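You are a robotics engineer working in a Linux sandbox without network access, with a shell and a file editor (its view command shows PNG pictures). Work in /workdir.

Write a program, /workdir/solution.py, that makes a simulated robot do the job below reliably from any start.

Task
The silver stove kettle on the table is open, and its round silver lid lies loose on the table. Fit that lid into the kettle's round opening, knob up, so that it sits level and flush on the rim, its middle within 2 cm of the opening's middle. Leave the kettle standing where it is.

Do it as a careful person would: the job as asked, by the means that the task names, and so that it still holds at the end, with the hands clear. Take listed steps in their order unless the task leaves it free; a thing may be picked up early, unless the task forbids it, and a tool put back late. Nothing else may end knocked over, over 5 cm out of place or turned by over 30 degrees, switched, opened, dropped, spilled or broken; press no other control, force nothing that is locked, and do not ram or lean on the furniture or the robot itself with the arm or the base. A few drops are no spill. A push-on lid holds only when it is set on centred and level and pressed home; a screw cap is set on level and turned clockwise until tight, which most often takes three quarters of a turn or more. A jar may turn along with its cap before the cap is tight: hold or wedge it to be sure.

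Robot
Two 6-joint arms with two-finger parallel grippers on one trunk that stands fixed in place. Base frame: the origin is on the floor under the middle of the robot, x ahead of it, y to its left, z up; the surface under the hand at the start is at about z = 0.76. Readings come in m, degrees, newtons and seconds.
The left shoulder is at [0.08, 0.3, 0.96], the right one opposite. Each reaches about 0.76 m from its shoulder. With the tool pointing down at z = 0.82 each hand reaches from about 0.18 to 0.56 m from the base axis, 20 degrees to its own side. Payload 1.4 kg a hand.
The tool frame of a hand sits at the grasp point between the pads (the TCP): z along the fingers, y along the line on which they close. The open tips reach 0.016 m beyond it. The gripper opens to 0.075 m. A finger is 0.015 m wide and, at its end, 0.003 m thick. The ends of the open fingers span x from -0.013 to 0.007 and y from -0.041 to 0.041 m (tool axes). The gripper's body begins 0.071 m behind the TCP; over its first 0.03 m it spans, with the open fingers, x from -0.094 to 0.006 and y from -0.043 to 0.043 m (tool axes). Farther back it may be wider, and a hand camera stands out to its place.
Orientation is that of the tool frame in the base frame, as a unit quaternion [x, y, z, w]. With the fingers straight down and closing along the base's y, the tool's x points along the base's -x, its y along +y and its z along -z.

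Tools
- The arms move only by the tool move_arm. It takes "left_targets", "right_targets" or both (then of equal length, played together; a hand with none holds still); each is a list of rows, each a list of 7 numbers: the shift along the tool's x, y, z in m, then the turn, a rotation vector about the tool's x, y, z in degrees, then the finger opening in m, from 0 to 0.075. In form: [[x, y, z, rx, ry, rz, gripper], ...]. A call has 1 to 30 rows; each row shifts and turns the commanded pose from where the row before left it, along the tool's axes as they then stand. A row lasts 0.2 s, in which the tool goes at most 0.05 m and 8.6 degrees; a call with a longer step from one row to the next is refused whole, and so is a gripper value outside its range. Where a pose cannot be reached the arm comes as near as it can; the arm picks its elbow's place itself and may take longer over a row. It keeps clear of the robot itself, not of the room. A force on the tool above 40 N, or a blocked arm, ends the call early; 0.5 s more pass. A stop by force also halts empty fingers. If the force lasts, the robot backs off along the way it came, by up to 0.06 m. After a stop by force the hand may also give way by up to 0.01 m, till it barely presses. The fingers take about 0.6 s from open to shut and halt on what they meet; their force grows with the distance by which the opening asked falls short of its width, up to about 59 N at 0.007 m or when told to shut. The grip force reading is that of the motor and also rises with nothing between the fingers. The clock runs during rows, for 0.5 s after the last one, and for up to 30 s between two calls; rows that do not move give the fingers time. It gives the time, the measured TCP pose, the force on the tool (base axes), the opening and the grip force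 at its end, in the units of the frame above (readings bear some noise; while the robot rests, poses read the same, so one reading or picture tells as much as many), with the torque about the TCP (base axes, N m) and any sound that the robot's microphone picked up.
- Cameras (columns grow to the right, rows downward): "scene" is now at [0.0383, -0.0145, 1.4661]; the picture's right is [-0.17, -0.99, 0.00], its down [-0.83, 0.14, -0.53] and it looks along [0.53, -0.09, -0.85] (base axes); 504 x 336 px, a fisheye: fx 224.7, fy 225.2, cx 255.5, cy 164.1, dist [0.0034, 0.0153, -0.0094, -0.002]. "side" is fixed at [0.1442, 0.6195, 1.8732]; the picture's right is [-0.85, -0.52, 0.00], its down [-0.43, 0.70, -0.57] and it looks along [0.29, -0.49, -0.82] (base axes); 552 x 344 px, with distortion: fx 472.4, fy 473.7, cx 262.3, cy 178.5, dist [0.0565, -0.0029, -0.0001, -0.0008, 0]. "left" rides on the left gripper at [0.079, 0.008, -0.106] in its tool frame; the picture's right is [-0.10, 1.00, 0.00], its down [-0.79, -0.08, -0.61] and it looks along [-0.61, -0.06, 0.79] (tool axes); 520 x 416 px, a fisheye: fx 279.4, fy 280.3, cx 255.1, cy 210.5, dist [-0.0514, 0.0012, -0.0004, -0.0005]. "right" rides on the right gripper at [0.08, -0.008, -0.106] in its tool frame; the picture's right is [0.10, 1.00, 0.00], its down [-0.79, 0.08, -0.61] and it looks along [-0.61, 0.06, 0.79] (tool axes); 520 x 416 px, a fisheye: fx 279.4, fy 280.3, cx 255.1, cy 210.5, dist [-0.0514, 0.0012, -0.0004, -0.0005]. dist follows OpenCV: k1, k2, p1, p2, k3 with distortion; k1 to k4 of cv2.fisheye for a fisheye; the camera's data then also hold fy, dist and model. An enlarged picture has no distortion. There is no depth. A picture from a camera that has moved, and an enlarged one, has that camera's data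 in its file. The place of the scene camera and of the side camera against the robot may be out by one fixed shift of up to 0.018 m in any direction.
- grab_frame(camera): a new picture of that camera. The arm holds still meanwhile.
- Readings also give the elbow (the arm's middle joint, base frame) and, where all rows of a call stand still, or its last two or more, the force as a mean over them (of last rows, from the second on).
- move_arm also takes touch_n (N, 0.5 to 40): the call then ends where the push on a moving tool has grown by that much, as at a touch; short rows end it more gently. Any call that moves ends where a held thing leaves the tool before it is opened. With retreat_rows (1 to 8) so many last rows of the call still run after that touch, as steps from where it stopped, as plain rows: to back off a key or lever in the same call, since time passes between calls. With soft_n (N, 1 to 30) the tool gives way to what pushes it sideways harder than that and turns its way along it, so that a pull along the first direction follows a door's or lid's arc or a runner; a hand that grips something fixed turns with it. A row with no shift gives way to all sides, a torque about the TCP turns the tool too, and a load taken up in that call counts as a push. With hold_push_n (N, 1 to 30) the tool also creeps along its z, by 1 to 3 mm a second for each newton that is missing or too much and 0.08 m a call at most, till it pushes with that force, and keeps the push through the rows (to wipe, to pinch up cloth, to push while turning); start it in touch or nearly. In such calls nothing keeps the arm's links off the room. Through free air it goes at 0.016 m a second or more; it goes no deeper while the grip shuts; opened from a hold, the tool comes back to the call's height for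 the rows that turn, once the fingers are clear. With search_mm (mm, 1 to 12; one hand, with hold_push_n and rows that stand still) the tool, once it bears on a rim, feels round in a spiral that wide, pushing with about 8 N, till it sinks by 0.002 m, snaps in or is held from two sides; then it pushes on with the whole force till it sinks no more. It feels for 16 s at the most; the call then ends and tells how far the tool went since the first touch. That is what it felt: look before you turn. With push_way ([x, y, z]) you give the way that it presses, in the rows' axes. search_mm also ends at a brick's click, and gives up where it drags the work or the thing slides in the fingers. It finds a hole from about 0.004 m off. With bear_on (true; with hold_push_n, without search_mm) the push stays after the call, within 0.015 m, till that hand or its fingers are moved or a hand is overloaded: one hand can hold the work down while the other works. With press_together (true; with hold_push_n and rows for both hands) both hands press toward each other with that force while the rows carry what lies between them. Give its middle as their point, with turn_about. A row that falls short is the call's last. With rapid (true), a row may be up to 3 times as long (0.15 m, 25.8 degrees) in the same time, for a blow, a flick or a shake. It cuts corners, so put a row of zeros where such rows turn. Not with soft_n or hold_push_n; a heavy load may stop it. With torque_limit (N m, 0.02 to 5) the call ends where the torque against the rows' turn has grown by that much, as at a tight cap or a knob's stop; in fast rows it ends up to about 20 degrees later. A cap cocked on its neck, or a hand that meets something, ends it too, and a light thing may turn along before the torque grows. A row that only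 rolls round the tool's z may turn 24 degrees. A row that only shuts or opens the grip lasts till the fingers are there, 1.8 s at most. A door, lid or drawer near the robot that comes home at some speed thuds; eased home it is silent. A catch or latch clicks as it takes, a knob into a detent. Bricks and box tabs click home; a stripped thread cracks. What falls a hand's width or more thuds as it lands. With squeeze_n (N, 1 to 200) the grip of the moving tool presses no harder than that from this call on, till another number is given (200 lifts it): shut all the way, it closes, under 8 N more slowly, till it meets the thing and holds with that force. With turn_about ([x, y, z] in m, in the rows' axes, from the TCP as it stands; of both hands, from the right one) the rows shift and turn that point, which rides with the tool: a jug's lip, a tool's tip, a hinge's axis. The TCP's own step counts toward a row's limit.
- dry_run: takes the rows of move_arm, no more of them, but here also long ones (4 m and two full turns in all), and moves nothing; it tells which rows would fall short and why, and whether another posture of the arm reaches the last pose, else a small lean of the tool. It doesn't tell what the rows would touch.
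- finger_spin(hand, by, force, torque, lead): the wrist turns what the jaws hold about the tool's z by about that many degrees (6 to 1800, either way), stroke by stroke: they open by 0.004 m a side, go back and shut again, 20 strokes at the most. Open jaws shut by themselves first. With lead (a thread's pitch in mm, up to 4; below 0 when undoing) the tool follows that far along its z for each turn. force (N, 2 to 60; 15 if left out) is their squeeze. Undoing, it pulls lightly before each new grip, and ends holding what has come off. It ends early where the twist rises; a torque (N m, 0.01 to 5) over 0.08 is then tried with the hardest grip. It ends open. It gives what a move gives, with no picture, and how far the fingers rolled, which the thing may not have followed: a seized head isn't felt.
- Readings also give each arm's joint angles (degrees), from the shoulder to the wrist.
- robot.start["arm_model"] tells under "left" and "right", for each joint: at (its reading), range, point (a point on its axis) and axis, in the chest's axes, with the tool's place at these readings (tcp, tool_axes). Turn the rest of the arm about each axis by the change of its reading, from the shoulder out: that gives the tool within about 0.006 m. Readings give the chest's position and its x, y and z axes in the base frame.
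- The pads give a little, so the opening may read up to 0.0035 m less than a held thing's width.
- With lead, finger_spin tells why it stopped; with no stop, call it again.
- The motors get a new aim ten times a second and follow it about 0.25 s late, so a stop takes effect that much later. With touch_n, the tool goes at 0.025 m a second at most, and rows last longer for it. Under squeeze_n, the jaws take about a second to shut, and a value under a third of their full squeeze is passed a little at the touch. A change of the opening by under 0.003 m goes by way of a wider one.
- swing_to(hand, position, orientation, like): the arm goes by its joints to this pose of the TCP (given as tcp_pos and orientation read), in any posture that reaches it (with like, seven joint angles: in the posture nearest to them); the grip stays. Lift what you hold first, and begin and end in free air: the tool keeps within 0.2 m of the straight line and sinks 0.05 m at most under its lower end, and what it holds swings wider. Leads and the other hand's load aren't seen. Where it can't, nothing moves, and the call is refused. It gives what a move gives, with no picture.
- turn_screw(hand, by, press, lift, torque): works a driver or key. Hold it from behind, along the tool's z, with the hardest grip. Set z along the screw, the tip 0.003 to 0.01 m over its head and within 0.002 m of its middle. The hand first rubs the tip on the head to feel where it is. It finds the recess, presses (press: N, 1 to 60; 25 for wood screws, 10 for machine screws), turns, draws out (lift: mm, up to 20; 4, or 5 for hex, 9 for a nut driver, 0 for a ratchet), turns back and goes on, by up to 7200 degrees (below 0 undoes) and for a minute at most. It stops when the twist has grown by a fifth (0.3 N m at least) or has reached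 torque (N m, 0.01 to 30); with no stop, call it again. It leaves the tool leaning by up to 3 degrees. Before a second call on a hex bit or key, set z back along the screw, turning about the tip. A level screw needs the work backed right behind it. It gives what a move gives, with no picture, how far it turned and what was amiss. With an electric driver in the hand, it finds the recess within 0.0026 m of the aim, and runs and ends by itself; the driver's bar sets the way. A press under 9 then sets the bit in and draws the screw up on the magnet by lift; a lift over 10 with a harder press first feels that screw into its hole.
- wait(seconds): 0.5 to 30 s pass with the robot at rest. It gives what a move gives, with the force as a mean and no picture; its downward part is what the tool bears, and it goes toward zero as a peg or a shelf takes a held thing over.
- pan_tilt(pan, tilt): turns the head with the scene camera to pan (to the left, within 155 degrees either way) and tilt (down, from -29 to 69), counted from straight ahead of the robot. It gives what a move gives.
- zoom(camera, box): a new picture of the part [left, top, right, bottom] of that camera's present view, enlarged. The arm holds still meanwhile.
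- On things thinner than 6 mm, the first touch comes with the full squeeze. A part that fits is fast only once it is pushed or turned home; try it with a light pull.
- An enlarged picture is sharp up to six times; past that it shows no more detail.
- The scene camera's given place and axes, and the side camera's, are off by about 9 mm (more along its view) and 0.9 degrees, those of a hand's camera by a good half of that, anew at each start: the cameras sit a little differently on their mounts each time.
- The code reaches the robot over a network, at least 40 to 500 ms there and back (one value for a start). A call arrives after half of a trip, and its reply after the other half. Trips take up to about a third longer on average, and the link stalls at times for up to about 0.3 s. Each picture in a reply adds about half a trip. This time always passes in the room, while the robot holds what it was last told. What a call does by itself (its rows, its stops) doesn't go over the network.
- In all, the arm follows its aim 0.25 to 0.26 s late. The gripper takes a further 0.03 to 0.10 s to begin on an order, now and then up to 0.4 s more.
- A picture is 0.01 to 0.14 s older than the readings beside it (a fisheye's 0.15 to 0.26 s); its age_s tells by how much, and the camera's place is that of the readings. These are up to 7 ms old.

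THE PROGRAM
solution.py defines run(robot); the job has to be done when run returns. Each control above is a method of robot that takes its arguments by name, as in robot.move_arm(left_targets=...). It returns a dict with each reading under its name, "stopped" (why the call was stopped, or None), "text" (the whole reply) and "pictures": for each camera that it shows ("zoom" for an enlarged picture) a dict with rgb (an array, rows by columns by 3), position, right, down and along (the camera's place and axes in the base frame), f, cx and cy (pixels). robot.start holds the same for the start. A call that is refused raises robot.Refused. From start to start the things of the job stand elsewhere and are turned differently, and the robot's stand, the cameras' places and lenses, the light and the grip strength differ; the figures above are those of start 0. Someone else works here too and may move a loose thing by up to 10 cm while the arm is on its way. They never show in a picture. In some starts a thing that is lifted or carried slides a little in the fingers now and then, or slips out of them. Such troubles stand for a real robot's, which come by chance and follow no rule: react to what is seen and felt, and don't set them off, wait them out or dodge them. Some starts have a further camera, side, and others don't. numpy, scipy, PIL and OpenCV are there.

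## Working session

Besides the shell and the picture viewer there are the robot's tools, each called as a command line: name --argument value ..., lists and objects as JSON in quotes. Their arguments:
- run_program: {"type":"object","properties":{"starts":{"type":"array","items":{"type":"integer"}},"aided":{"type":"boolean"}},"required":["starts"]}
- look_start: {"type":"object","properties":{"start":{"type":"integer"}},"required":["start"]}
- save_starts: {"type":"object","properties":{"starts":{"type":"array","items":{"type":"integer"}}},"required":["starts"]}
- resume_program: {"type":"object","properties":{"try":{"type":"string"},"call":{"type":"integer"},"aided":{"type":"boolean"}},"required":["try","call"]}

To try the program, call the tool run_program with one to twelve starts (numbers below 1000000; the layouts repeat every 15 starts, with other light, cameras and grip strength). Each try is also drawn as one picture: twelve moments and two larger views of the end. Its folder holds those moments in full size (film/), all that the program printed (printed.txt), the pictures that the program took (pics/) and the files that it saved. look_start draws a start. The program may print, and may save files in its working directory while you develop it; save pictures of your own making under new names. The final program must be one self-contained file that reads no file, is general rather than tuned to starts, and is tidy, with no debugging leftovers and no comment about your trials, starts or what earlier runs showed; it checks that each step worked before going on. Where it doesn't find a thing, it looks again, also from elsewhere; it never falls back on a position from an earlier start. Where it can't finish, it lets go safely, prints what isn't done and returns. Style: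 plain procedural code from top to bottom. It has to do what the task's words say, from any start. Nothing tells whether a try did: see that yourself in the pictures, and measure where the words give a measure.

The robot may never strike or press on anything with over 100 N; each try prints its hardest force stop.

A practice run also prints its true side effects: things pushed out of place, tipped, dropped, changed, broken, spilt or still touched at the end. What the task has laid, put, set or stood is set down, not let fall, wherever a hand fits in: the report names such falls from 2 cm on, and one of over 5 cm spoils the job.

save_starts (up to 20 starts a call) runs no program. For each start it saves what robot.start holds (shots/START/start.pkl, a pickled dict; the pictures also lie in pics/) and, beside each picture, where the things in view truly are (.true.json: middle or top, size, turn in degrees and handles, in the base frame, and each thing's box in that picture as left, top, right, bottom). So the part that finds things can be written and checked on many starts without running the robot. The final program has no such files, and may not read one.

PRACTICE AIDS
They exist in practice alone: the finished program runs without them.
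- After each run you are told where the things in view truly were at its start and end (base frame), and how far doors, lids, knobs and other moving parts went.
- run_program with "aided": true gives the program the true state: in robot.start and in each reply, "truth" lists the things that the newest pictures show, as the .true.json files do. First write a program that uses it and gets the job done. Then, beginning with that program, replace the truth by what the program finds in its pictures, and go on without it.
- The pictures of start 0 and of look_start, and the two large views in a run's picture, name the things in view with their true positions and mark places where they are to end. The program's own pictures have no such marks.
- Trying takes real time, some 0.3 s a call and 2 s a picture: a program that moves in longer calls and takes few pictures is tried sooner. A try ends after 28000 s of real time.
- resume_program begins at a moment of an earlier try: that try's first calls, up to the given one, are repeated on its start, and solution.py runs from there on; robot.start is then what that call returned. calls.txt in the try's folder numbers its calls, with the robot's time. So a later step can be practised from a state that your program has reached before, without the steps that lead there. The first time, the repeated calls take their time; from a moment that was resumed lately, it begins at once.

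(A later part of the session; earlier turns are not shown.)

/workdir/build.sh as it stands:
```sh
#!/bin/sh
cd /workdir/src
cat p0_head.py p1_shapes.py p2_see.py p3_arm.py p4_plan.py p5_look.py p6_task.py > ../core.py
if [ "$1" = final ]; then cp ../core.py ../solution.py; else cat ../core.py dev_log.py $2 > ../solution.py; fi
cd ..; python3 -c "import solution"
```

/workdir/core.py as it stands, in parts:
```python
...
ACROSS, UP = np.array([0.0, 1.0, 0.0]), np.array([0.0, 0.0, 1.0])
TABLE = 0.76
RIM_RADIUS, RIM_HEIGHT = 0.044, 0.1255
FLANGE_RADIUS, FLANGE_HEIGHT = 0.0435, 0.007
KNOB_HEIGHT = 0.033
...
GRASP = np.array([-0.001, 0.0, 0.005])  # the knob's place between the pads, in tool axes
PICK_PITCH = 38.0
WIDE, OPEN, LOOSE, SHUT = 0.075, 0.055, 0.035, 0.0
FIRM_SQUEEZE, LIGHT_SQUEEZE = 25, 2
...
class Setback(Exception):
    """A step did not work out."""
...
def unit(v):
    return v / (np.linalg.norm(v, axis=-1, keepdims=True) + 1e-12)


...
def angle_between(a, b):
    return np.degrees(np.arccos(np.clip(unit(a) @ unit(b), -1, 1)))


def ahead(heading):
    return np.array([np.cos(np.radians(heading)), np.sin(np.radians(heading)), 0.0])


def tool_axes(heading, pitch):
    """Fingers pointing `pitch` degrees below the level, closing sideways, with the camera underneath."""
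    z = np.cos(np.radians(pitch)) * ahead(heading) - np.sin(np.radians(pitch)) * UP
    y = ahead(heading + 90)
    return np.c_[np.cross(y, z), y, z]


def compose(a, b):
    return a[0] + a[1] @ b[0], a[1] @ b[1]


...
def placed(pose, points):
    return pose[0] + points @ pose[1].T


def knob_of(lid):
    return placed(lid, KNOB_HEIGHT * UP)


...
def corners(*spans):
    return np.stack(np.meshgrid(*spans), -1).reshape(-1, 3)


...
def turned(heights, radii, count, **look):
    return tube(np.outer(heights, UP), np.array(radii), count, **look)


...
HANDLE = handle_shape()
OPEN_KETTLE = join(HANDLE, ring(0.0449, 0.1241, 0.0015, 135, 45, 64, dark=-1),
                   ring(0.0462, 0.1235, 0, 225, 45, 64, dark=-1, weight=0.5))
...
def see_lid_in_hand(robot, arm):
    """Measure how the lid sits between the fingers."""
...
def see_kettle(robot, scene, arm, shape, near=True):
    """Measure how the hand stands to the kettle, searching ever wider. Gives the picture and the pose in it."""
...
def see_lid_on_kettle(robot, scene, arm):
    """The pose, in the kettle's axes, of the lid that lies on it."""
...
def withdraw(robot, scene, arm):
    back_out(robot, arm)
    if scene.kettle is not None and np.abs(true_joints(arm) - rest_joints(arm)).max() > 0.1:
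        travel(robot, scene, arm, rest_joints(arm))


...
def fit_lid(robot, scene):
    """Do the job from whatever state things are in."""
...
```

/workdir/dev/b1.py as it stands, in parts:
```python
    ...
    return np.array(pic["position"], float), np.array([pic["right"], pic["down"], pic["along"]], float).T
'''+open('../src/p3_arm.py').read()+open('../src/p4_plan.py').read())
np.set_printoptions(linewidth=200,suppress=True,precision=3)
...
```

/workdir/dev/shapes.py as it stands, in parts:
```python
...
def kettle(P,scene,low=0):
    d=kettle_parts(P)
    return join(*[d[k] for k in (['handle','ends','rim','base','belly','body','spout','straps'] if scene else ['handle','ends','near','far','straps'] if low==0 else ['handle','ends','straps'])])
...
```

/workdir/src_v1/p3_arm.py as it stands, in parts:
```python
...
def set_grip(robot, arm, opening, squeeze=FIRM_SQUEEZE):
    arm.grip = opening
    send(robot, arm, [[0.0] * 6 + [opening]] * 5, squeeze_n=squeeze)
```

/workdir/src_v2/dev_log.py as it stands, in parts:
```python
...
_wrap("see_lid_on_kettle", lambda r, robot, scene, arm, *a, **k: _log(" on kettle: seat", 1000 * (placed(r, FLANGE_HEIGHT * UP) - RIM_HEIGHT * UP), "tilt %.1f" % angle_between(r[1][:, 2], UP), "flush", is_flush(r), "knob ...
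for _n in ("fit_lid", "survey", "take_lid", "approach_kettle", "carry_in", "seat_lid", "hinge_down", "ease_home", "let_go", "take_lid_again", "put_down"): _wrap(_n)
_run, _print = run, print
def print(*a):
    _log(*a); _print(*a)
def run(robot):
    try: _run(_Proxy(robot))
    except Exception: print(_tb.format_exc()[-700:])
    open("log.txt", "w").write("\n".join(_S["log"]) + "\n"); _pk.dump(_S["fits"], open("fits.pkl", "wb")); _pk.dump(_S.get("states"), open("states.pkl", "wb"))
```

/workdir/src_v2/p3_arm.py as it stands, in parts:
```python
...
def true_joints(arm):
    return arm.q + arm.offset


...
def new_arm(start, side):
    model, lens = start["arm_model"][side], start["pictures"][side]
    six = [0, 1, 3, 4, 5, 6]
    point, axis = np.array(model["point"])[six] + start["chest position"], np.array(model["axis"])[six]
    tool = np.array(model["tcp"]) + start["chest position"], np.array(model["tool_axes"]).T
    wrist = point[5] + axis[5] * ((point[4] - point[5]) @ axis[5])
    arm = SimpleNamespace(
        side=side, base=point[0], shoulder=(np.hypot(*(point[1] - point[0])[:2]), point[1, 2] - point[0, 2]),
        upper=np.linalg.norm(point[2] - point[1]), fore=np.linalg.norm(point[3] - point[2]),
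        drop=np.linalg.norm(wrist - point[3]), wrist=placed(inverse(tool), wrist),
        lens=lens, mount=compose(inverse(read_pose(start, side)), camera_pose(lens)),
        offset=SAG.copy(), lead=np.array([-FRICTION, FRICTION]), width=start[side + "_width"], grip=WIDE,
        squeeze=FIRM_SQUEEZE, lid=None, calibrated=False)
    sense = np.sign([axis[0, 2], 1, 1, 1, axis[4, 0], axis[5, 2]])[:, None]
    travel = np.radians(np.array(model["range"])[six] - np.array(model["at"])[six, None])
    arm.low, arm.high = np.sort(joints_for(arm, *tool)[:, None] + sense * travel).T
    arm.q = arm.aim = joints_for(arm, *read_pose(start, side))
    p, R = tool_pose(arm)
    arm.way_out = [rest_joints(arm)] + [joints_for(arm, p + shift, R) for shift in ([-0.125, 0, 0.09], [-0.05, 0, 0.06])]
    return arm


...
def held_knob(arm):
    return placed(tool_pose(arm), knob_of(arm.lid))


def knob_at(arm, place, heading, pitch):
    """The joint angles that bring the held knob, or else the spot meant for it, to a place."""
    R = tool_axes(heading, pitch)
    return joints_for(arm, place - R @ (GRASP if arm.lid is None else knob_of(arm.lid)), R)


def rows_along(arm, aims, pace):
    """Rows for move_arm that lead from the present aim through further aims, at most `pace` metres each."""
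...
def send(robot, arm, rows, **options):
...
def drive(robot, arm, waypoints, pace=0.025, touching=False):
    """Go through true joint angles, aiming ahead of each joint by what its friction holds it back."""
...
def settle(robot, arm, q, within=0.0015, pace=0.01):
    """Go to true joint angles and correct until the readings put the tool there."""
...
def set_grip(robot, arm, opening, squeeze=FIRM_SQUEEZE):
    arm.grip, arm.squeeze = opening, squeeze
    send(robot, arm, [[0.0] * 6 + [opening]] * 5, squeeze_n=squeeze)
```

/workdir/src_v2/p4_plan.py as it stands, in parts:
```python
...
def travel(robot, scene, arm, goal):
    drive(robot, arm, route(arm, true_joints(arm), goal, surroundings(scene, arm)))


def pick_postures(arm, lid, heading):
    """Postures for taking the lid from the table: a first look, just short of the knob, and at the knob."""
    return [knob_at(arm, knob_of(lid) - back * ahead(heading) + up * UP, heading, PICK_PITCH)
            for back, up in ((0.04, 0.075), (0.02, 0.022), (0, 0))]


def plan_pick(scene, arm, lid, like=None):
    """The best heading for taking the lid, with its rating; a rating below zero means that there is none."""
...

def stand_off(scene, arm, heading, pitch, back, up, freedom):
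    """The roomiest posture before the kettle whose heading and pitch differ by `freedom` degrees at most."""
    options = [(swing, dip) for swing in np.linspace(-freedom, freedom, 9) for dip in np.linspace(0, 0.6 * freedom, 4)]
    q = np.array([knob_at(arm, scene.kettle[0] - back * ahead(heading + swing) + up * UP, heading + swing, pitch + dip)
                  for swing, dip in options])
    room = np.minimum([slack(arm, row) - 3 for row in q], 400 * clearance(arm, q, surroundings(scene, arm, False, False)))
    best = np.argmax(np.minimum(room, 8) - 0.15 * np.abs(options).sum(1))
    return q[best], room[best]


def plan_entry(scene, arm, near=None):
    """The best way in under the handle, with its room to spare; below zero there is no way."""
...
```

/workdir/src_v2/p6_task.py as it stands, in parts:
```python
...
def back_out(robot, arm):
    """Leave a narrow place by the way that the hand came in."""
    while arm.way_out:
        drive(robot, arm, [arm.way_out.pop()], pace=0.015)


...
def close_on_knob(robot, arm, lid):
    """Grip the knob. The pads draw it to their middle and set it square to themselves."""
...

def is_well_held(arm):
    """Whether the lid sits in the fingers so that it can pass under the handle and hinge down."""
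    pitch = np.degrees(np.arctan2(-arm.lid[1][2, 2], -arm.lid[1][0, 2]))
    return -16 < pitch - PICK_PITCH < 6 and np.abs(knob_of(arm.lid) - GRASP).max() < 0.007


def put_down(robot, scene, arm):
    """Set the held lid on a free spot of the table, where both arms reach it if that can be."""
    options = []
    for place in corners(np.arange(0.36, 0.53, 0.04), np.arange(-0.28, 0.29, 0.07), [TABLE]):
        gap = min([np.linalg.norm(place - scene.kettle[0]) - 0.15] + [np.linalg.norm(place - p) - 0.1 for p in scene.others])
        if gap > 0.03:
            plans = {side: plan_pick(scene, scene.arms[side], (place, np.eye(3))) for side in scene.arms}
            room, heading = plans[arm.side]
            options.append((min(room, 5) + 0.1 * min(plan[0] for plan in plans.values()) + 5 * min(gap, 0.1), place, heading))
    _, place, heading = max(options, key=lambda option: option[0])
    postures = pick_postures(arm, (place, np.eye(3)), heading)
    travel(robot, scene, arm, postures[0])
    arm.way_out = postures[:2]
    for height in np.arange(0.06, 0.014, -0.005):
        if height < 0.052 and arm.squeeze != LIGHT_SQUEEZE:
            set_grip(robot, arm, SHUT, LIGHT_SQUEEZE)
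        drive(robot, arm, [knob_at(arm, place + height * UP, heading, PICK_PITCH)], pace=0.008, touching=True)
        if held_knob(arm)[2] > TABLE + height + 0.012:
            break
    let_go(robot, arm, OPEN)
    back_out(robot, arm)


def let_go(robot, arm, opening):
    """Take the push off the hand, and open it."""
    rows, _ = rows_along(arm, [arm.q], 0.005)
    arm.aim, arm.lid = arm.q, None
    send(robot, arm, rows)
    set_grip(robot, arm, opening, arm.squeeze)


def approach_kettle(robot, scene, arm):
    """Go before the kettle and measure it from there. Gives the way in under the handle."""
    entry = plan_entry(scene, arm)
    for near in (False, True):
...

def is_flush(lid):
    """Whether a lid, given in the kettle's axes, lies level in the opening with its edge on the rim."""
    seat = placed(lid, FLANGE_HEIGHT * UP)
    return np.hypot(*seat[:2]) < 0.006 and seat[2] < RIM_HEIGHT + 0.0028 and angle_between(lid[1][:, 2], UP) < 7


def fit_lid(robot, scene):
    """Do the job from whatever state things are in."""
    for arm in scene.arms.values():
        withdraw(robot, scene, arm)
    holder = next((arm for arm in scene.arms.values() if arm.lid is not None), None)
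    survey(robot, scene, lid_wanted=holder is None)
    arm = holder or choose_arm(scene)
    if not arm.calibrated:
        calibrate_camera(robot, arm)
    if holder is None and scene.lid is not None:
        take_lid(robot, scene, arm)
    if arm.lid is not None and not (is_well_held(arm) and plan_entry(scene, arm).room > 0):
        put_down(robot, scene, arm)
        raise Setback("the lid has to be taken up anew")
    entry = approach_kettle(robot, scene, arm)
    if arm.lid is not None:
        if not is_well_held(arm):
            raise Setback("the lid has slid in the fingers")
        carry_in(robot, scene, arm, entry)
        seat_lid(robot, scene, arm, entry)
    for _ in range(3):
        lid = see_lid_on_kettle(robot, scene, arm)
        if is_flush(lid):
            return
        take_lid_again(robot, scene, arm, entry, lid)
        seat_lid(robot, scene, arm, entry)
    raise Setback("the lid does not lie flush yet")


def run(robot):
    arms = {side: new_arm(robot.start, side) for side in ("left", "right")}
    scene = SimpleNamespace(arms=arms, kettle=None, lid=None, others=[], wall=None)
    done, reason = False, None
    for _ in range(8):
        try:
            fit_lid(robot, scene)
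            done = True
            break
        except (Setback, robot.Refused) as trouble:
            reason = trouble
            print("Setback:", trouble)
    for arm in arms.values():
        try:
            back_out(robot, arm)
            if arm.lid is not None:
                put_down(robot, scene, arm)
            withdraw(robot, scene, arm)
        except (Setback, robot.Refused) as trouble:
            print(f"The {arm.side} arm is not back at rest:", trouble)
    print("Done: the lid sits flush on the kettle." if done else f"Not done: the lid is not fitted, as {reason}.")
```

```bash
cd /workdir && python3 - <<'EOF'
s=open('src/p6_task.py').read()
a=s.index('def is_well_held'); b=s.index('def is_flush')
new='''def is_well_held(arm):
    """Whether the lid sits in the fingers so that it can pass under the handle and hinge down."""
    pitch = np.degrees(np.arctan2(-arm.lid[1][2, 2], -arm.lid[1][0, 2]))
    return -10 < pitch - PICK_PITCH < 6 and np.abs(knob_of(arm.lid) - GRASP).max() < 0.007


def lid_slope(arm, stance):
    """The held lid's tilt in degrees for a heading and pitch of the hand, and the level way to its high side."""
    axis = tool_axes(stance.heading, stance.pitch) @ arm.lid[1][:, 2]
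    return angle_between(axis, UP), -unit(axis * [1, 1, 0])


def swing(stem, tilt, uphill):
    """Where the knob of a tilted lid is, from the low point of its flange `stem` metres under the knob."""
    c, s = np.cos(np.radians(tilt)), np.sin(np.radians(tilt))
    return (FLANGE_RADIUS * c - stem * s) * uphill + (FLANGE_RADIUS * s + stem * c) * UP


def bear_toward(robot, arm, stance, places):
    """Lead the held knob slowly through places that the lid's support may keep it from reaching."""
    drive(robot, arm, [knob_at(arm, p, stance.heading, stance.pitch) for p in places], pace=0.003, touching=True)


def let_go(robot, arm, opening):
    """Take the push off the hand, and open it."""
    rows, _ = rows_along(arm, [arm.q], 0.005)
    arm.aim, arm.lid = arm.q, None
    send(robot, arm, rows)
    set_grip(robot, arm, opening, LIGHT_SQUEEZE)


def put_down(robot, scene, arm):
    """Set the held lid on a free spot of the table: its low side first, then the rest in a light grip."""
    place, heading = plan_spot(scene, arm)
    stance = SimpleNamespace(heading=heading, pitch=PICK_PITCH)
    postures = pick_postures(arm, (place, np.eye(3)), heading)
    travel(robot, scene, arm, postures[0])
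    arm.way_out = postures[:1]
    tilt, uphill = lid_slope(arm, stance)
    arc = np.array([place - FLANGE_RADIUS * uphill + swing(KNOB_HEIGHT, t, uphill) for t in np.linspace(tilt, 0, 6)])
    settle(robot, arm, knob_at(arm, arc[0] + 0.012 * UP, heading, PICK_PITCH), within=0.003)
    bear_toward(robot, arm, stance, arc[:1] - 0.004 * UP)
    set_grip(robot, arm, SHUT, LIGHT_SQUEEZE)
    bear_toward(robot, arm, stance, arc - 0.008 * UP)
    arm.way_out = postures[:2]
    let_go(robot, arm, OPEN)
    back_out(robot, arm)


def checked_entry(scene, arm, near=None):
    entry = plan_entry(scene, arm, near)
    if entry.room < 0:
        raise Setback(f"the {arm.side} arm has no way in under the handle")
    return entry


def approach_kettle(robot, scene, arm):
    """Go before the kettle and measure it from there, twice. Gives the way in under the handle."""
    shape = HANDLE if arm.lid is None else OPEN_KETTLE
    entry = checked_entry(scene, arm)
    travel(robot, scene, arm, entry.look)
    if arm.lid is not None:
        check_hold(robot, arm)
    see_kettle(robot, scene, arm, shape, near=False)
    entry = checked_entry(scene, arm, entry.heading)
    settle(robot, arm, entry.look, within=0.004)
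    see_kettle(robot, scene, arm, shape)
    return checked_entry(scene, arm, entry.heading)


def check_hold(robot, arm):
    see_lid_in_hand(robot, arm)
    if not is_well_held(arm):
        raise Setback("the lid has slid in the fingers")


def hinged_knob(scene, tilt, uphill):
    """Where the knob is when the lid's low side rests on the rim, with its flange against the rim."""
    hinge = placed(scene.kettle, RIM_HEIGHT * UP) - (RIM_RADIUS + 0.002) * uphill
    return hinge + swing(KNOB_HEIGHT - FLANGE_HEIGHT, tilt, uphill)


def hover(robot, scene, arm, entry, gap, within):
    """Hold the lid `gap` above the place where its low side is to land, and check that by the camera."""
    for attempt in range(6):
        goal = hinged_knob(scene, *lid_slope(arm, entry)) + gap * UP
        settle(robot, arm, knob_at(arm, goal, entry.heading, entry.pitch), within=0.7 * within, pace=0.006)
        see_kettle(robot, scene, arm, HANDLE)
        miss = held_knob(arm) - hinged_knob(scene, *lid_slope(arm, entry)) - gap * UP
        if np.linalg.norm(miss * [1, 1, 0.4]) < within + 0.0003 * attempt:
            return
    raise Setback("the lid does not line up with the opening")


def carry_in(robot, scene, arm, entry):
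    """Bring the tilted lid in under the handle, until its low side is just over the rim."""
    arm.way_out = [entry.look]
    settle(robot, arm, entry.before, within=0.003)
    see_kettle(robot, scene, arm, HANDLE)
    arm.way_out.append(entry.before)
    hover(robot, scene, arm, entry, 0.014, 0.004)
    arm.way_out.append(true_joints(arm))
    check_hold(robot, arm)
    hover(robot, scene, arm, entry, 0.006, 0.0015)


def hinge_down(robot, scene, arm, entry):
    """Set the lid's low side on the rim and ease the knob down its arc, pressing no harder than it takes.
    The knob's height tells how far the lid has turned. Toward the end the flange is drawn against the near
    rim, so that its far side clears."""
    tilt, uphill = lid_slope(arm, entry)
    bear_toward(robot, arm, entry, [hinged_knob(scene, tilt, uphill) - 0.002 * UP])
    set_grip(robot, arm, SHUT, LIGHT_SQUEEZE)
    tilts, press, least = np.arange(0, tilt + 1), 0.003, tilt
    heights = [hinged_knob(scene, t, uphill)[2] for t in tilts]
    while tilt > 4.5 and press < 0.014:
        draw = np.interp(tilt, [10, 23], [0.004, -0.002])
        bear_toward(robot, arm, entry, [hinged_knob(scene, tilt - 3, uphill) - draw * uphill - press * UP])
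        see_kettle(robot, scene, arm, HANDLE)
        tilt = np.interp(held_knob(arm)[2], heights, tilts)
        press, least = press + 0.002 * (tilt > least - 1), min(tilt, least)


def way_to_knob(arm, entry, knob):
    """Postures that lead the fingers in under the handle to the knob of a lid on the kettle."""
    return [knob_at(arm, knob - back * ahead(entry.heading) + up * UP, entry.heading, entry.pitch)
            for back, up in ((0.04, 0.01), (0.02, 0.004), (0, 0))]


def seat_lid(robot, scene, arm, entry):
    """Hinge the lid down into the opening, let go of it and back out."""
    try:
        hinge_down(robot, scene, arm, entry)
    finally:
        if arm.lid is not None:
            arm.way_out = [entry.look, entry.before] + way_to_knob(arm, entry, held_knob(arm) + 0.002 * UP)[:2]
            let_go(robot, arm, LOOSE)
    back_out(robot, arm)


def take_lid_off(robot, scene, arm, entry, lid):
    """Take hold of a lid that lies askew on the kettle, given in the kettle's axes, and bring it out."""
    set_grip(robot, arm, LOOSE + 0.007)
    arm.way_out = [entry.look]
    settle(robot, arm, entry.before, within=0.003)
    arm.way_out.append(entry.before)
    for stage, within in ((0, 0.003), (1, 0.002), (2, 0.0015), (2, 0.001)):
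        see_kettle(robot, scene, arm, HANDLE)
        way = way_to_knob(arm, entry, knob_of(compose(scene.kettle, lid)))
        arm.way_out[2:] = way[:stage]
        settle(robot, arm, way[stage], within, pace=0.006)
    close_on_knob(robot, arm, compose(scene.kettle, lid))
    lifted = knob_at(arm, held_knob(arm) + 0.025 * UP, entry.heading, entry.pitch)
    settle(robot, arm, lifted, within=0.004, pace=0.006)
    arm.way_out[2:] = []
    back_out(robot, arm)
    see_lid_in_hand(robot, arm)


'''
s=s[:a]+new+s[b:]
a=s.index('    entry = approach_kettle(robot, scene, arm)\n    if arm.lid is not None:\n        if not'); b=s.index('def run(robot)')
s=s[:a]+'''    entry = approach_kettle(robot, scene, arm)
    if arm.lid is not None:
        carry_in(robot, scene, arm, entry)
        seat_lid(robot, scene, arm, entry)
    lid = see_lid_on_kettle(robot, scene, arm)
    if not is_flush(lid):
        take_lid_off(robot, scene, arm, entry, lid)
        put_down(robot, scene, arm)
        raise Setback("the lid did not lie flush")


'''+s[b:]
s=s.replace("for _ in range(8):\n        try:\n            fit_lid","for _ in range(10):\n        try:\n            fit_lid")
open('src/p6_task.py','w').write(s)

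s=open('src/p4_plan.py').read()
a=s.index('def stand_off')
s=s[:a]+'''def plan_spot(scene, arm):
    """A free place on the table for the held lid, where both arms reach it if that can be, and a heading."""
    options = []
    for place in corners(np.arange(0.36, 0.53, 0.04), np.arange(-0.28, 0.29, 0.07), [TABLE]):
        gaps = [np.linalg.norm(place - p) - 0.1 for p in scene.others]
        gap = min(gaps + [np.linalg.norm(place - scene.kettle[0]) - 0.15])
        if gap > 0.03:
            plans = {side: plan_pick(scene, scene.arms[side], (place, np.eye(3))) for side in scene.arms}
            room, heading = plans[arm.side]
            merit = min(room, 5) + 0.1 * min(plan[0] for plan in plans.values()) + 5 * min(gap, 0.1)
            options.append((merit, place, heading))
    return max(options, key=lambda option: option[0])[1:]


'''+s[a:]
s=s.replace("swing, dip","yaw, dip").replace("for swing in","for yaw in").replace("heading + swing","heading + yaw")
open('src/p4_plan.py','w').write(s)
s=open('src/p3_arm.py').read()
s=s.replace("        squeeze=FIRM_SQUEEZE, lid=None, calibrated=False)","        lid=None, calibrated=False)").replace("    arm.grip, arm.squeeze = opening, squeeze\n","    arm.grip = opening\n")
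open('src/p3_arm.py','w').write(s)
s=open('src/dev_log.py').read()
s=s.replace('"hinge_down", "ease_home", "let_go", "take_lid_again", "put_down"','"hinge_down", "let_go", "take_lid_off", "put_down"')
open('src/dev_log.py','w').write(s)
EOF
grep -n "swing\|squeeze" src/p*.py | head -30; ./build.sh
```

```text
src/p3_arm.py:146:def set_grip(robot, arm, opening, squeeze=FIRM_SQUEEZE):
src/p3_arm.py:148:    send(robot, arm, [[0.0] * 6 + [opening]] * 5, squeeze_n=squeeze)
src/p6_task.py:82:def swing(stem, tilt, uphill):
src/p6_task.py:109:    arc = np.array([place - FLANGE_RADIUS * uphill + swing(KNOB_HEIGHT, t, uphill) for t in np.linspace(tilt, 0, 6)])
src/p6_task.py:149:    return hinge + swing(KNOB_HEIGHT - FLANGE_HEIGHT, tilt, uphill)
```

```bash
cd /workdir && cat > src/x4.py <<'EOF'
def resume(robot, scene, arm, entry, lid):
    try:
        take_lid_off(robot, scene, arm, entry, lid)
        put_down(robot, scene, arm)
    except Setback as t: print("Setback", t)
    for _ in range(4):
        try:
            fit_lid(robot, scene); print("done"); break
        except Setback as t: print("Setback", t)
    for arm in scene.arms.values(): withdraw(robot, scene, arm)
EOF
python3 dev/mkresume.py src/x4.py 023_start6:100 023_start8:103 023_start14:89 023_start17:116
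```

```text
023_start6 100 take_lid_again
023_start8 103 take_lid_again
023_start14 89 take_lid_again
023_start17 116 take_lid_again
```

resume_program --try "023_start6" --call 100 --aided true

```text
start 6: the program ran to its end; ended at 364 s after 103 calls; force stops 0; side effects: none; picture: runs/037_start6/film.png
truly, at the start (base frame, m): stove kettle lid middle [0.589, -0.074, 0.778], turned 168.0 degrees; stove kettle middle [0.503, 0.262, 0.872], turned 108.0 degrees; teapot lid middle [0.74, -0.031, 0.78], turned 90.0 degrees
truly, at the end (base frame, m): stove kettle lid middle [0.497, 0.277, 0.897], turned -142.0 degrees; stove kettle middle [0.503, 0.262, 0.872], turned 108.0 degrees
Setback the lid is not made out between the fingers
Setback the lid has to be taken up anew
done
```

resume_program --try "023_start8" --call 103 --aided true

```text
start 8: the program ran to its end; ended at 540 s after 170 calls; force stops 0; side effects: none; picture: runs/038_start8/film.png
truly, at the start (base frame, m): stove kettle lid middle [0.415, 0.027, 0.778], turned -87.0 degrees; stove kettle middle [0.559, 0.211, 0.872], turned -173.0 degrees; teapot lid middle [0.69, -0.021, 0.78], turned 90.0 degrees
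truly, at the end (base frame, m): stove kettle lid middle [0.528, 0.234, 0.897], turned -61.0 degrees; stove kettle middle [0.544, 0.231, 0.872], turned 170.0 degrees
Setback the lid slipped out of the fingers
Setback the lid is not made out between the fingers
Setback the lid has to be taken up anew
done
```

resume_program --try "023_start14" --call 89 --aided true

```text
start 14: the program ran to its end; ended at 326 s after 99 calls; force stops 0; side effects: none; picture: runs/039_start14/film.png
truly, at the start (base frame, m): stove kettle lid middle [0.444, -0.003, 0.778], turned 142.0 degrees; stove kettle middle [0.605, 0.189, 0.872], turned 175.0 degrees; teapot lid middle [0.64, -0.1, 0.78], turned 90.0 degrees
truly, at the end (base frame, m): stove kettle lid middle [0.588, 0.189, 0.897], turned -176.0 degrees; stove kettle middle [0.604, 0.189, 0.872], turned 175.0 degrees
Setback the lid is not made out between the fingers
Setback the lid has to be taken up anew
done
```

resume_program --try "023_start17" --call 116 --aided true

```text
start 17: the program ran to its end; ended at 417 s after 106 calls; force stops 0; side effects: none; picture: runs/040_start17/film.png
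truly, at the start (base frame, m): stove kettle lid middle [0.423, -0.201, 0.778], turned 3.0 degrees; stove kettle middle [0.588, 0.092, 0.872], turned -82.0 degrees; teapot lid middle [0.589, -0.24, 0.78], turned 90.0 degrees
truly, at the end (base frame, m): stove kettle lid middle [0.589, 0.076, 0.897], turned -18.0 degrees; stove kettle middle [0.588, 0.093, 0.872], turned -82.0 degrees; teapot lid middle [0.589, -0.24, 0.78], turned 90.0 degrees
Setback the lid is not made out between the fingers
Setback the lid has to be taken up anew
done
```

```bash
cd /workdir && for r in 037_start6 038_start8; do echo == $r; grep -v "entry " runs/$r/log.txt | sed 's/offset \[[^]]*\]//' | cut -c1-170 | awk '/take_lid call/{exit} {print}'; done
```

```text
== 037_start6
  0.0 take_lid_off call 0
177.2  grip (0.042,) 0.0416 0.0 (array([  2.8,  -1.1, 157. ]), 8)
180.4    drive l 1 miss [ 1.1 -0.2  0.2] F [-3.7, 1.2, 1.7]
180.4    fit#0 call 3 HANDLE 0.87 [-3.6  4.8  5. ] [ 0.5 -0.  -0.1]
180.4  kettle: 
183.2    drive l 1 miss [-1.6  1.7 -1.3] F [-2.8, 0.8, 1.9]
183.2    fit#1 call 5 HANDLE 0.80 [0.5 0.5 1.2] [ 0.1 -0.1  0.1]
183.2  kettle: 
185.7    drive l 1 miss [-1.1 -1.   1.9] F [-3.0, -0.8, 1.2]
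186.9    drive l 1 miss [ 0.6 -0.4 -1.2] F [-3.3, 0.5, 2.2]
186.9    fit#2 call 8 HANDLE 0.73 [-1.8  0.7 -1.6] [0.2 0.1 0.1]
186.9  kettle: 
189.5    drive l 1 miss [-0.3 -0.3  1.3] F [-2.3, 0.1, 1.1]
189.5    fit#3 call 10 HANDLE 0.60 [-4.1 -1.1 -3.6] [0.1 0.  0.1]
189.5  kettle: 
191.6    drive l 1 miss [ 1.2 -3.3  2.5] F [1.3, 0.6, 0.7]
192.8    drive l 1 miss [-0.5  0.1 -2.2] F [1.3, -1.6, -1.8]
194.1    drive l 1 miss [0.6 0.1 1.5] F [1.2, -0.2, -1.2]
195.5    drive l 1 miss [-0.5 -2.4  0.5] F [0.0, -0.3, 1.6]
196.9    drive l 1 miss [-0.6  1.3 -1.3] F [2.8, -2.0, -4.0]
199.6  grip (0.0,) 0.0219 22.4 (array([  1.9,  -0.7, 157. ]), 8)
201.8    drive l 1 miss [-0.5  1.  -3.9] F [-0.6, 0.7, -3.7] believed [  2.    0.7 178.9] true [  0.4   0.9 177. ] tilt 7 w 0.0219
203.2    drive l 1 miss [-0.3  1.1 -3.8] F [2.2, -2.0, -2.0] believed [  2.2   0.8 179. ] true [  1.3   0.6 178. ] tilt 7 w 0.0219
205.2    drive l 1 miss [-0.2  1.8 -2.7] F [1.6, 0.9, -2.2]
207.7    drive l 1 miss [-0.5 -2.   7.1] F [2.6, -1.1, 0.8]
207.7    fit#4 call 21 LID_FROM_SIDE 0.55 [ 4.  -0.7  2.3] [-3.1 -3.2 -0. ]
207.7    fit#5 call 21 LID_FROM_SIDE 0.34 [12.9  5.3  8.8] [  1.7 -18.1   0. ]
207.7 Setback the lid is not made out between the fingers
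207.7 fit_lid call 21
213.7    drive l 2 miss [-2.6 -0.6 -7.2] F [-1.2, -2.3, -3.1]
213.7 survey call 22
214.8    fit#6 call 25 KETTLE_FROM_ABOVE 0.77 [-17.2 247.4  -4. ] [  0.3  -0.3 107.5]
214.8    fit#7 call 26 KETTLE_FROM_ABOVE 0.82 [-0.2 -0.7  1.9] [ 0.3 -0.6  0.1]
214.8    fit#8 call 26 KETTLE_FROM_ABOVE 0.80 [-0.1 -0.8  1.7] [ 1.  -0.5  0.1]
214.8    fit#9 call 26 LID_FROM_ABOVE 0.46 [217.2 -62.4  -1.1] [ 0.   0.1 -0. ]
214.8    fit#10 call 26 SMALL_LID 0.50 [163.6 336.6   0. ] [ 0.  0. -0.]
214.8    fit#11 call 26 LID_FROM_ABOVE 0.19 [ 2.5 -0.2 -0.2] [-0.  0. -0.]
214.8 put_down call 26
232.4    drive l 3 miss [-1.6  0.2  1.8] F [-2.1, 3.1, 0.4]
235.1    drive l 1 miss [-2.  -0.5  0.9] F [-2.9, 4.9, 0.7]
237.7    drive l 1 miss [3.9 1.4 6.2] F [-0.9, 2.6, 1.6]
239.3  grip (0.0, 2) 0.0224 6.0 (array([ 365.3, -354.3,   48. ]), 24)
245.4    drive l 6 miss [ 8.5 -0.2 11.4] F [2.2, -5.0, -1.3]
245.4 let_go call 32
248.2  grip (0.055, 2) 0.0545 0.1 (array([ 355.4, -352.3,   33. ]), 0)
249.8    drive l 1 miss [ 2.  -2.   0.7] F [2.9, -5.3, -2.5]
251.7    drive l 1 miss [0.1 1.2 0. ] F [1.1, -3.9, -1.5]
251.7 Setback the lid has to be taken up anew
251.7 fit_lid call 36
260.8    drive l 2 miss [ 0.9 -2.9  2.2] F [1.4, -0.5, -0.4]
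260.8 survey call 38
261.9    fit#12 call 41 KETTLE_FROM_ABOVE 0.77 [-17.  247.6  -4.3] [  0.3  -0.3 107.5]
261.9    fit#13 call 42 KETTLE_FROM_ABOVE 0.82 [-0.4 -0.9  2.1] [ 0.3 -0.6  0.1]
261.9    fit#14 call 42 KETTLE_FROM_ABOVE 0.80 [-0.2 -1.   2. ] [ 1.  -0.5  0.2]
261.9    fit#15 call 42 LID_FROM_ABOVE 0.80 [-147.8 -237.6   -1.2] [0.1 0.1 0. ]
261.9    fit#16 call 43 LID_FROM_ABOVE 0.91 [ 2.  -1.5 -3.1] [ 0.4 -0.2  0. ]
261.9    fit#17 call 43 SMALL_LID 0.63 [226.1 -63.4  -0.9] [0.  0.1 0. ]
== 038_start8
  0.0 take_lid_off call 0
200.4  grip (0.042,) 0.0416 0.0 (array([  3.1,  -0.7, 157. ]), 11)
203.7    drive r 1 miss [0.5 0.6 5.3] F [-4.3, -3.3, 0.7]
205.1    drive r 1 miss [ 0.5  0.5 -0.1] F [2.5, 1.2, 1.8]
205.1    fit#0 call 4 HANDLE 0.93 [-3.8  2.1  0.4] [0.2 0.3 0.2]
205.1  kettle: 
208.7    drive r 1 miss [1.6 1.  1.7] F [-5.7, -4.7, 1.5]
208.7    fit#1 call 6 HANDLE 0.90 [-0.5 -0.4  0.3] [-0.   0.   0.1]
208.7  kettle: 
211.7    drive r 1 miss [0.7 0.2 0.6] F [-8.1, -6.5, -1.0]
211.7    fit#2 call 8 HANDLE 0.90 [0.2 0.3 0.7] [ 0.1 -0.2  0.1]
211.7  kettle: 
214.7    drive r 1 miss [-2.7 -3.1 -0.3] F [-7.1, -7.7, 0.4]
216.1    drive r 1 miss [-1.4 -3.2 -0.3] F [-7.2, -7.7, 0.5]
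217.8    drive r 1 miss [-0.4 -1.1 -4.5] F [-3.2, -3.6, -1.0]
219.2    drive r 1 miss [-0.5  0.1 -4.3] F [6.7, 3.4, -2.9]
220.8    drive r 1 miss [-0.6  0.1 -4.1] F [-1.9, -2.4, -3.0]
220.8    fit#3 call 14 HANDLE 0.50 [-0.7  1.2  0.7] [ 0.1  0.  -0.1]
220.8    fit#4 call 15 HANDLE 0.61 [0.2 9.  9.3] [-0.2  0.1 -1. ]
220.8  kettle: 
225.7    drive r 1 miss [ -3.7   0.2 -14.2] F [-7.4, -7.9, -1.1]
228.1    drive r 1 miss [-1.8 -1.2 -9.4] F [-2.4, -4.3, -2.9]
230.1    drive r 1 miss [-2.2 -0.  -7.1] F [1.5, 0.1, -3.3]
231.8    drive r 1 miss [-0.6  0.6 -4.6] F [-0.3, -1.9, -3.8]
233.2    drive r 1 miss [-0.2  1.3 -2.8] F [-1.5, -2.8, -3.9]
236.2  grip (0.0,) 0.0179 21.0 (array([  3.1,  -1.8, 157. ]), 10)
238.5 !! move_arm stopped in row 8 (right hand): the held thing left the tool; the commanded pose is now the measured one []
238.5 Setback the lid slipped out of the fingers
238.5 fit_lid call 22
240.6    drive r 1 miss [ 4.1 -0.9 19.5] F [7.8, 6.9, -1.9]
242.2    drive r 1 miss [ 1.  -0.6  6.3] F [6.8, 4.7, -1.6]
244.0    drive r 1 miss [-0.4  0.1  2.9] F [7.9, 5.8, -0.5]
246.5    drive r 1 miss [-1.3  0.4  3.9] F [3.8, 3.1, -0.7]
253.3    drive r 1 miss [-1.6  2.3  0.9] F [2.2, 0.2, 2.3]
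253.3 survey call 27
254.6    fit#5 call 30 KETTLE_FROM_ABOVE 0.44 [-12.9 195.5  -3. ] [  1.5   1.4 171.5]
254.6    fit#6 call 31 KETTLE_FROM_ABOVE 0.56 [ 3.5  3.3 -2.2] [ 0.7 -0.8  0.6]
254.6    fit#7 call 31 KETTLE_FROM_ABOVE 0.55 [1.8 2.9 2.7] [-0.4  0.7 -0.2]
254.6    fit#8 call 31 LID_FROM_ABOVE 0.49 [146.4 -51.5  -0.6] [ 0.   0.1 -0. ]
254.6    fit#9 call 31 SMALL_LID 0.45 [207.1 264.2   0.2] [ 0.  0. -0.]
254.6    fit#10 call 31 LID_FROM_ABOVE 0.29 [208.4 260.7  -0. ] [-0.  0. -0.]
263.5    fit#11 call 34 KETTLE_FROM_ABOVE 0.45 [-23.   -5.7   0.5] [  3.1   2.1 172.2]
263.5    fit#12 call 35 KETTLE_FROM_ABOVE 0.56 [11.3  6.6 -7.1] [ 1.1 -1.4 -0.3]
263.5    fit#13 call 35 KETTLE_FROM_ABOVE 0.51 [9.6 6.1 0.7] [-0.5  1.4 -1.3]
263.5    fit#14 call 35 LID_FROM_ABOVE 0.46 [206.9  51.9   0. ] [-0. -0.  0.]
263.5    fit#15 call 36 LID_FROM_ABOVE 0.26 [ 5.3 -0.9  1.6] [-0.   0.3  0. ]
263.5    fit#16 call 36 SMALL_LID 0.65 [ 153.1 -249.5   -0.2] [-0.   0.1  0. ]
263.5    fit#17 call 36 LID_FROM_ABOVE 0.41 [ 145.9 -249.5    0.1] [ 0.  0. -0.]
273.4    fit#18 call 39 KETTLE_FROM_ABOVE 0.37 [-20.  390.8   3.8] [-0.1  0.  22.6]
273.4    fit#19 call 40 KETTLE_FROM_ABOVE 0.29 [ 7.3  3.7 -0.6] [ 0.4 -0.7  2.9]
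273.4    fit#20 call 40 KETTLE_FROM_ABOVE 0.29 [ 7.3  3.7 -0.4] [ 0.3 -0.8  3.1]
280.0    fit#21 call 43 KETTLE_FROM_ABOVE 0.50 [-20.7 190.5   0.1] [  2.9   2.9 172.3]
280.0    fit#22 call 44 KETTLE_FROM_ABOVE 0.56 [10.1  6.8 -6.1] [ 1.3 -1.3  0. ]
280.0    fit#23 call 44 KETTLE_FROM_ABOVE 0.50 [7.  6.7 3.6] [-1.   1.  -1.1]
280.0    fit#24 call 44 LID_FROM_ABOVE 0.49 [146.9 -52.4  -0.6] [-0.   0.1 -0. ]
280.0    fit#25 call 44 SMALL_LID 0.48 [223.3 265.7  -0.1] [-0. -0.  0.]
280.0    fit#26 call 44 LID_FROM_ABOVE 0.31 [113.8 272.9   0. ] [ 0. -0. -0.]
280.0 approach_kettle call 44
295.2    drive r 1 miss [4.5 7.3 4.3] F [-5.1, -3.2, -0.7]
295.2    fit#27 call 47 HANDLE 0.94 [-2.7 10.4 -8. ] [0.6 0.4 0.3]
295.2  kettle: 
298.0    drive r 1 miss [ 1.3 -2.3  1.1] F [-4.1, -2.1, 0.7]
298.0    fit#28 call 49 HANDLE 0.94 [ 0.6 -1.  -0.1] [0.1 0.  0. ]
298.0  kettle: 
298.0    fit#29 call 50 HANDLE 0.94 [-0.   0.2 -0.1] [ 0.1 -0.   0. ]
298.0  kettle: 
298.0    fit#30 call 50 LID_TOP 0.38 [0.6 0.3 3.3] [-0.2  0.6  0. ]
298.0    fit#31 call 50 LID_TOP 0.77 [2.3 6.8 5.7] [ 6.6 -2.2 -0. ]
298.0  on kettle: seat [-1.2 -6.2  5.6] tilt 7.0 flush False knob seen [  1.    2.9 156.9] true (array([  1.,   3., 157.]), 9)
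298.0 take_lid_off call 50
302.9  grip (0.042,) 0.0416 0.1 (array([  3.1,  -0.4, 157. ]), 9)
306.0    drive r 1 miss [ 0.8 -0.1  4. ] F [-5.2, -3.6, 0.6]
307.4    drive r 1 miss [ 1.  -0.5  3.5] F [0.8, -0.1, 2.1]
308.8    drive r 1 miss [ 1.2 -0.3  0.3] F [1.6, -0.3, 2.1]
308.8    fit#32 call 55 HANDLE 0.93 [-2.   0.7  1.6] [-0.  -0.1 -0.1]
308.8  kettle: 
312.0    drive r 1 miss [ 0.2 -0.  -2.4] F [-5.4, -5.6, 0.0]
312.0    fit#33 call 57 HANDLE 0.91 [-1.2 -0.6  0.4] [-0.2  0.1  0.1]
312.0  kettle: 
315.0    drive r 1 miss [ 0.5 -0.2 -0.5] F [-5.6, -5.7, 1.1]
315.0    fit#34 call 59 HANDLE 0.68 [ 0.3 -0.   0.5] [ 0.  -0.1 -0.1]
315.0  kettle: 
318.0    drive r 1 miss [ 0.3 -0.2 -0.4] F [-6.2, -6.0, 0.6]
318.0    fit#35 call 61 HANDLE 0.72 [-0.4  0.4 -0.8] [ 0.2 -0.  -0. ]
318.0  kettle: 
320.8    drive r 1 miss [ 1.5 -0.5  3.5] F [0.3, -0.5, 1.0]
322.2    drive r 1 miss [1.  0.2 0.4] F [4.8, 3.7, -0.8]
323.6    drive r 1 miss [-0.6  0.7 -4.5] F [4.6, 3.7, -1.0]
325.1    drive r 1 miss [-1.   0.1 -3.8] F [-0.4, -0.7, -2.2]
326.5    drive r 1 miss [ 0.9 -0.8  2.7] F [-1.0, -1.2, -1.4]
329.6  grip (0.0,) 0.0221 21.2 (array([  3.1,  -0.4, 157. ]), 9)
331.8    drive r 1 miss [ -3.2   1.7 -19.3] F [2.7, 1.6, -3.8] believed [  0.6   0.5 165. ] true [ -1.4   1.8 162. ] tilt 9 w 0.0221
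333.8    drive r 1 miss [ -3.8   1.3 -17.9] F [7.1, 6.3, -3.3] believed [ -0.1   0.1 166.3] true [ -2.3   1.6 162. ] tilt 9 w 0.0221
336.1    drive r 1 miss [ -2.9   1.3 -16. ] F [3.1, 1.6, -4.0] believed [  0.9   0.1 168.3] true [ -3.1   0.4 164. ] tilt 9 w 0.0221
338.1    drive r 1 miss [ -2.4   0.8 -11.5] F [-2.7, -3.3, -4.2] believed [  1.4  -0.5 172.8] true [ -4.5  -2.9 168. ] tilt 9 w 0.0221
340.5    drive r 1 miss [-1.6  0.9 -7.7] F [-1.9, -2.0, -4.5] believed [  2.2  -0.3 176.6] true [ -6.7  -2.3 172. ] tilt 10 w 0.0221
342.9    drive r 1 miss [3.8 0.4 8.9] F [4.1, 3.5, -1.8]
345.6    drive r 1 miss [-5.1  3.8 -1.5] F [3.5, 2.1, -0.9]
345.6    fit#36 call 75 LID_FROM_SIDE 0.38 [1.6 0.6 2.6] [10.8 -3.2  0. ]
345.6    fit#37 call 75 LID_FROM_SIDE 0.36 [ 1.4 13.4  7.9] [14.4 -1.6 -0. ]
345.6 Setback the lid is not made out between the fingers
345.6 fit_lid call 75
355.4    drive r 1 miss [-0.7 -1.7  5.7] F [1.7, -1.6, 0.0]
355.4 survey call 77
356.8    fit#38 call 80 KETTLE_FROM_ABOVE 0.49 [-10.9 207.2  -2.3] [ -0.7  -0.5 170. ]
356.8    fit#39 call 81 KETTLE_FROM_ABOVE 0.60 [-1.  -1.2  0.5] [-0.1  0.1 -0.9]
356.8    fit#40 call 81 KETTLE_FROM_ABOVE 0.59 [-1.  -1.3  0. ] [ 0.5 -0.6 -1.1]
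356.8    fit#41 call 81 LID_FROM_ABOVE 0.46 [143.7 -51.2  -0.7] [ 0.   0.1 -0. ]
356.8    fit#42 call 81 SMALL_LID 0.42 [212.  265.3   0. ] [-0. -0. -0.]
356.8    fit#43 call 81 LID_FROM_ABOVE 0.22 [163.2 275.6   0. ] [-0. -0.  0.]
356.8 put_down call 81
369.6    drive r 1 miss [ 0.9 -3.9 -0.4] F [0.1, -1.3, 2.1]
372.4    drive r 1 miss [ 0.4 -1.9 -0.8] F [-0.2, -1.1, 1.3]
375.0    drive r 1 miss [ 3.1  0.9 -2. ] F [-2.4, 0.0, 0.9]
376.9  grip (0.0, 2) 0.0226 5.9 (array([-459.9,  -31.8,   45. ]), 19)
382.2    drive r 6 miss [10.6 -2.4  4.9] F [0.5, 0.4, 2.7]
382.2 let_go call 86
385.7  grip (0.055, 2) 0.0546 0.1 (array([-468.4,  -32. ,   33. ]), 0)
387.5    drive r 1 miss [ 6.2 -5.   1.7] F [2.5, 0.3, -1.7]
389.7    drive r 1 miss [ 1.9  3.1 -0.2] F [0.8, 1.0, -2.1]
389.7 Setback the lid has to be taken up anew
389.7 fit_lid call 90
394.0    drive r 1 miss [-4.4 -0.3 -1.2] F [1.4, 0.0, -3.0]
394.0 survey call 91
395.3    fit#44 call 94 KETTLE_FROM_ABOVE 0.49 [-10.8 206.8  -2.5] [ -0.6  -0.4 169.9]
395.3    fit#45 call 95 KETTLE_FROM_ABOVE 0.61 [-0.9 -0.9  0.4] [-0.   0.  -0.7]
395.3    fit#46 call 95 KETTLE_FROM_ABOVE 0.59 [-1.1 -0.9  0.2] [ 0.4 -0.6 -1. ]
395.3    fit#47 call 95 LID_FROM_ABOVE 0.94 [-177.6 -235.2    0.6] [-0.  -0.2  0. ]
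395.3    fit#48 call 96 LID_FROM_ABOVE 0.95 [ 0.1 -0.6 -0.6] [ 0.1 -0.5 -0. ]
395.3    fit#49 call 96 SMALL_LID 0.66 [153.3 -51.9  -0.8] [ 0.   0.1 -0. ]
```

```bash
cd /workdir && ls runs/038_start8 runs/038_start8/film | head -40; python3 dev/vf.py 3 0.6 038_start8:1,2,3,4,35,36; grep "entry" runs/023_start8/log.txt | head; sed -n 8,16p runs/038_start8/calls.txt | cut -c1-200
```

```text
runs/038_start8:
calls.txt
film
film.png
fits.pkl
log.txt
pics
printed.txt
solution.py
states.pkl

runs/038_start8/film:
00_198s.png
01_221s.png
02_246s.png
03_264s.png
04_280s.png
05_312s.png
06_330s.png
07_357s.png
08_396s.png
09_444s.png
10_494s.png
11_540s.png
 19.1  entry left h -78 p 7 room 4.3 merit -0.45
 19.1  entry right h 84 p 4 room 8.2 merit -0.34
 52.7  entry right h 84 p 4 room 7.9 merit -0.34
 52.7  entry right h 84 p 4 room 7.9 merit -0.34
 59.2  entry right h 84 p 4 room 8.2 merit -0.34
 64.8  entry right h 84 p 4 room 8.2 merit -0.34
311.6  entry left h -75 p 7 room 4.0 merit -0.71
311.6  entry right h 81 p 7 room 8.7 merit -0.22
311.6  entry right h 81 p 7 room 8.7 merit -0.22
327.4  entry right h 81 p 7 room 10.1 merit -0.20
8 19.4 s grab_frame
9 19.9 s zoom
10 23.6 s zoom
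11 26.0 s zoom
12 28.0 s zoom
13 31.3 s move_arm
14 37.3 s move_arm
15 37.6 s zoom
16 41.3 s move_arm
```

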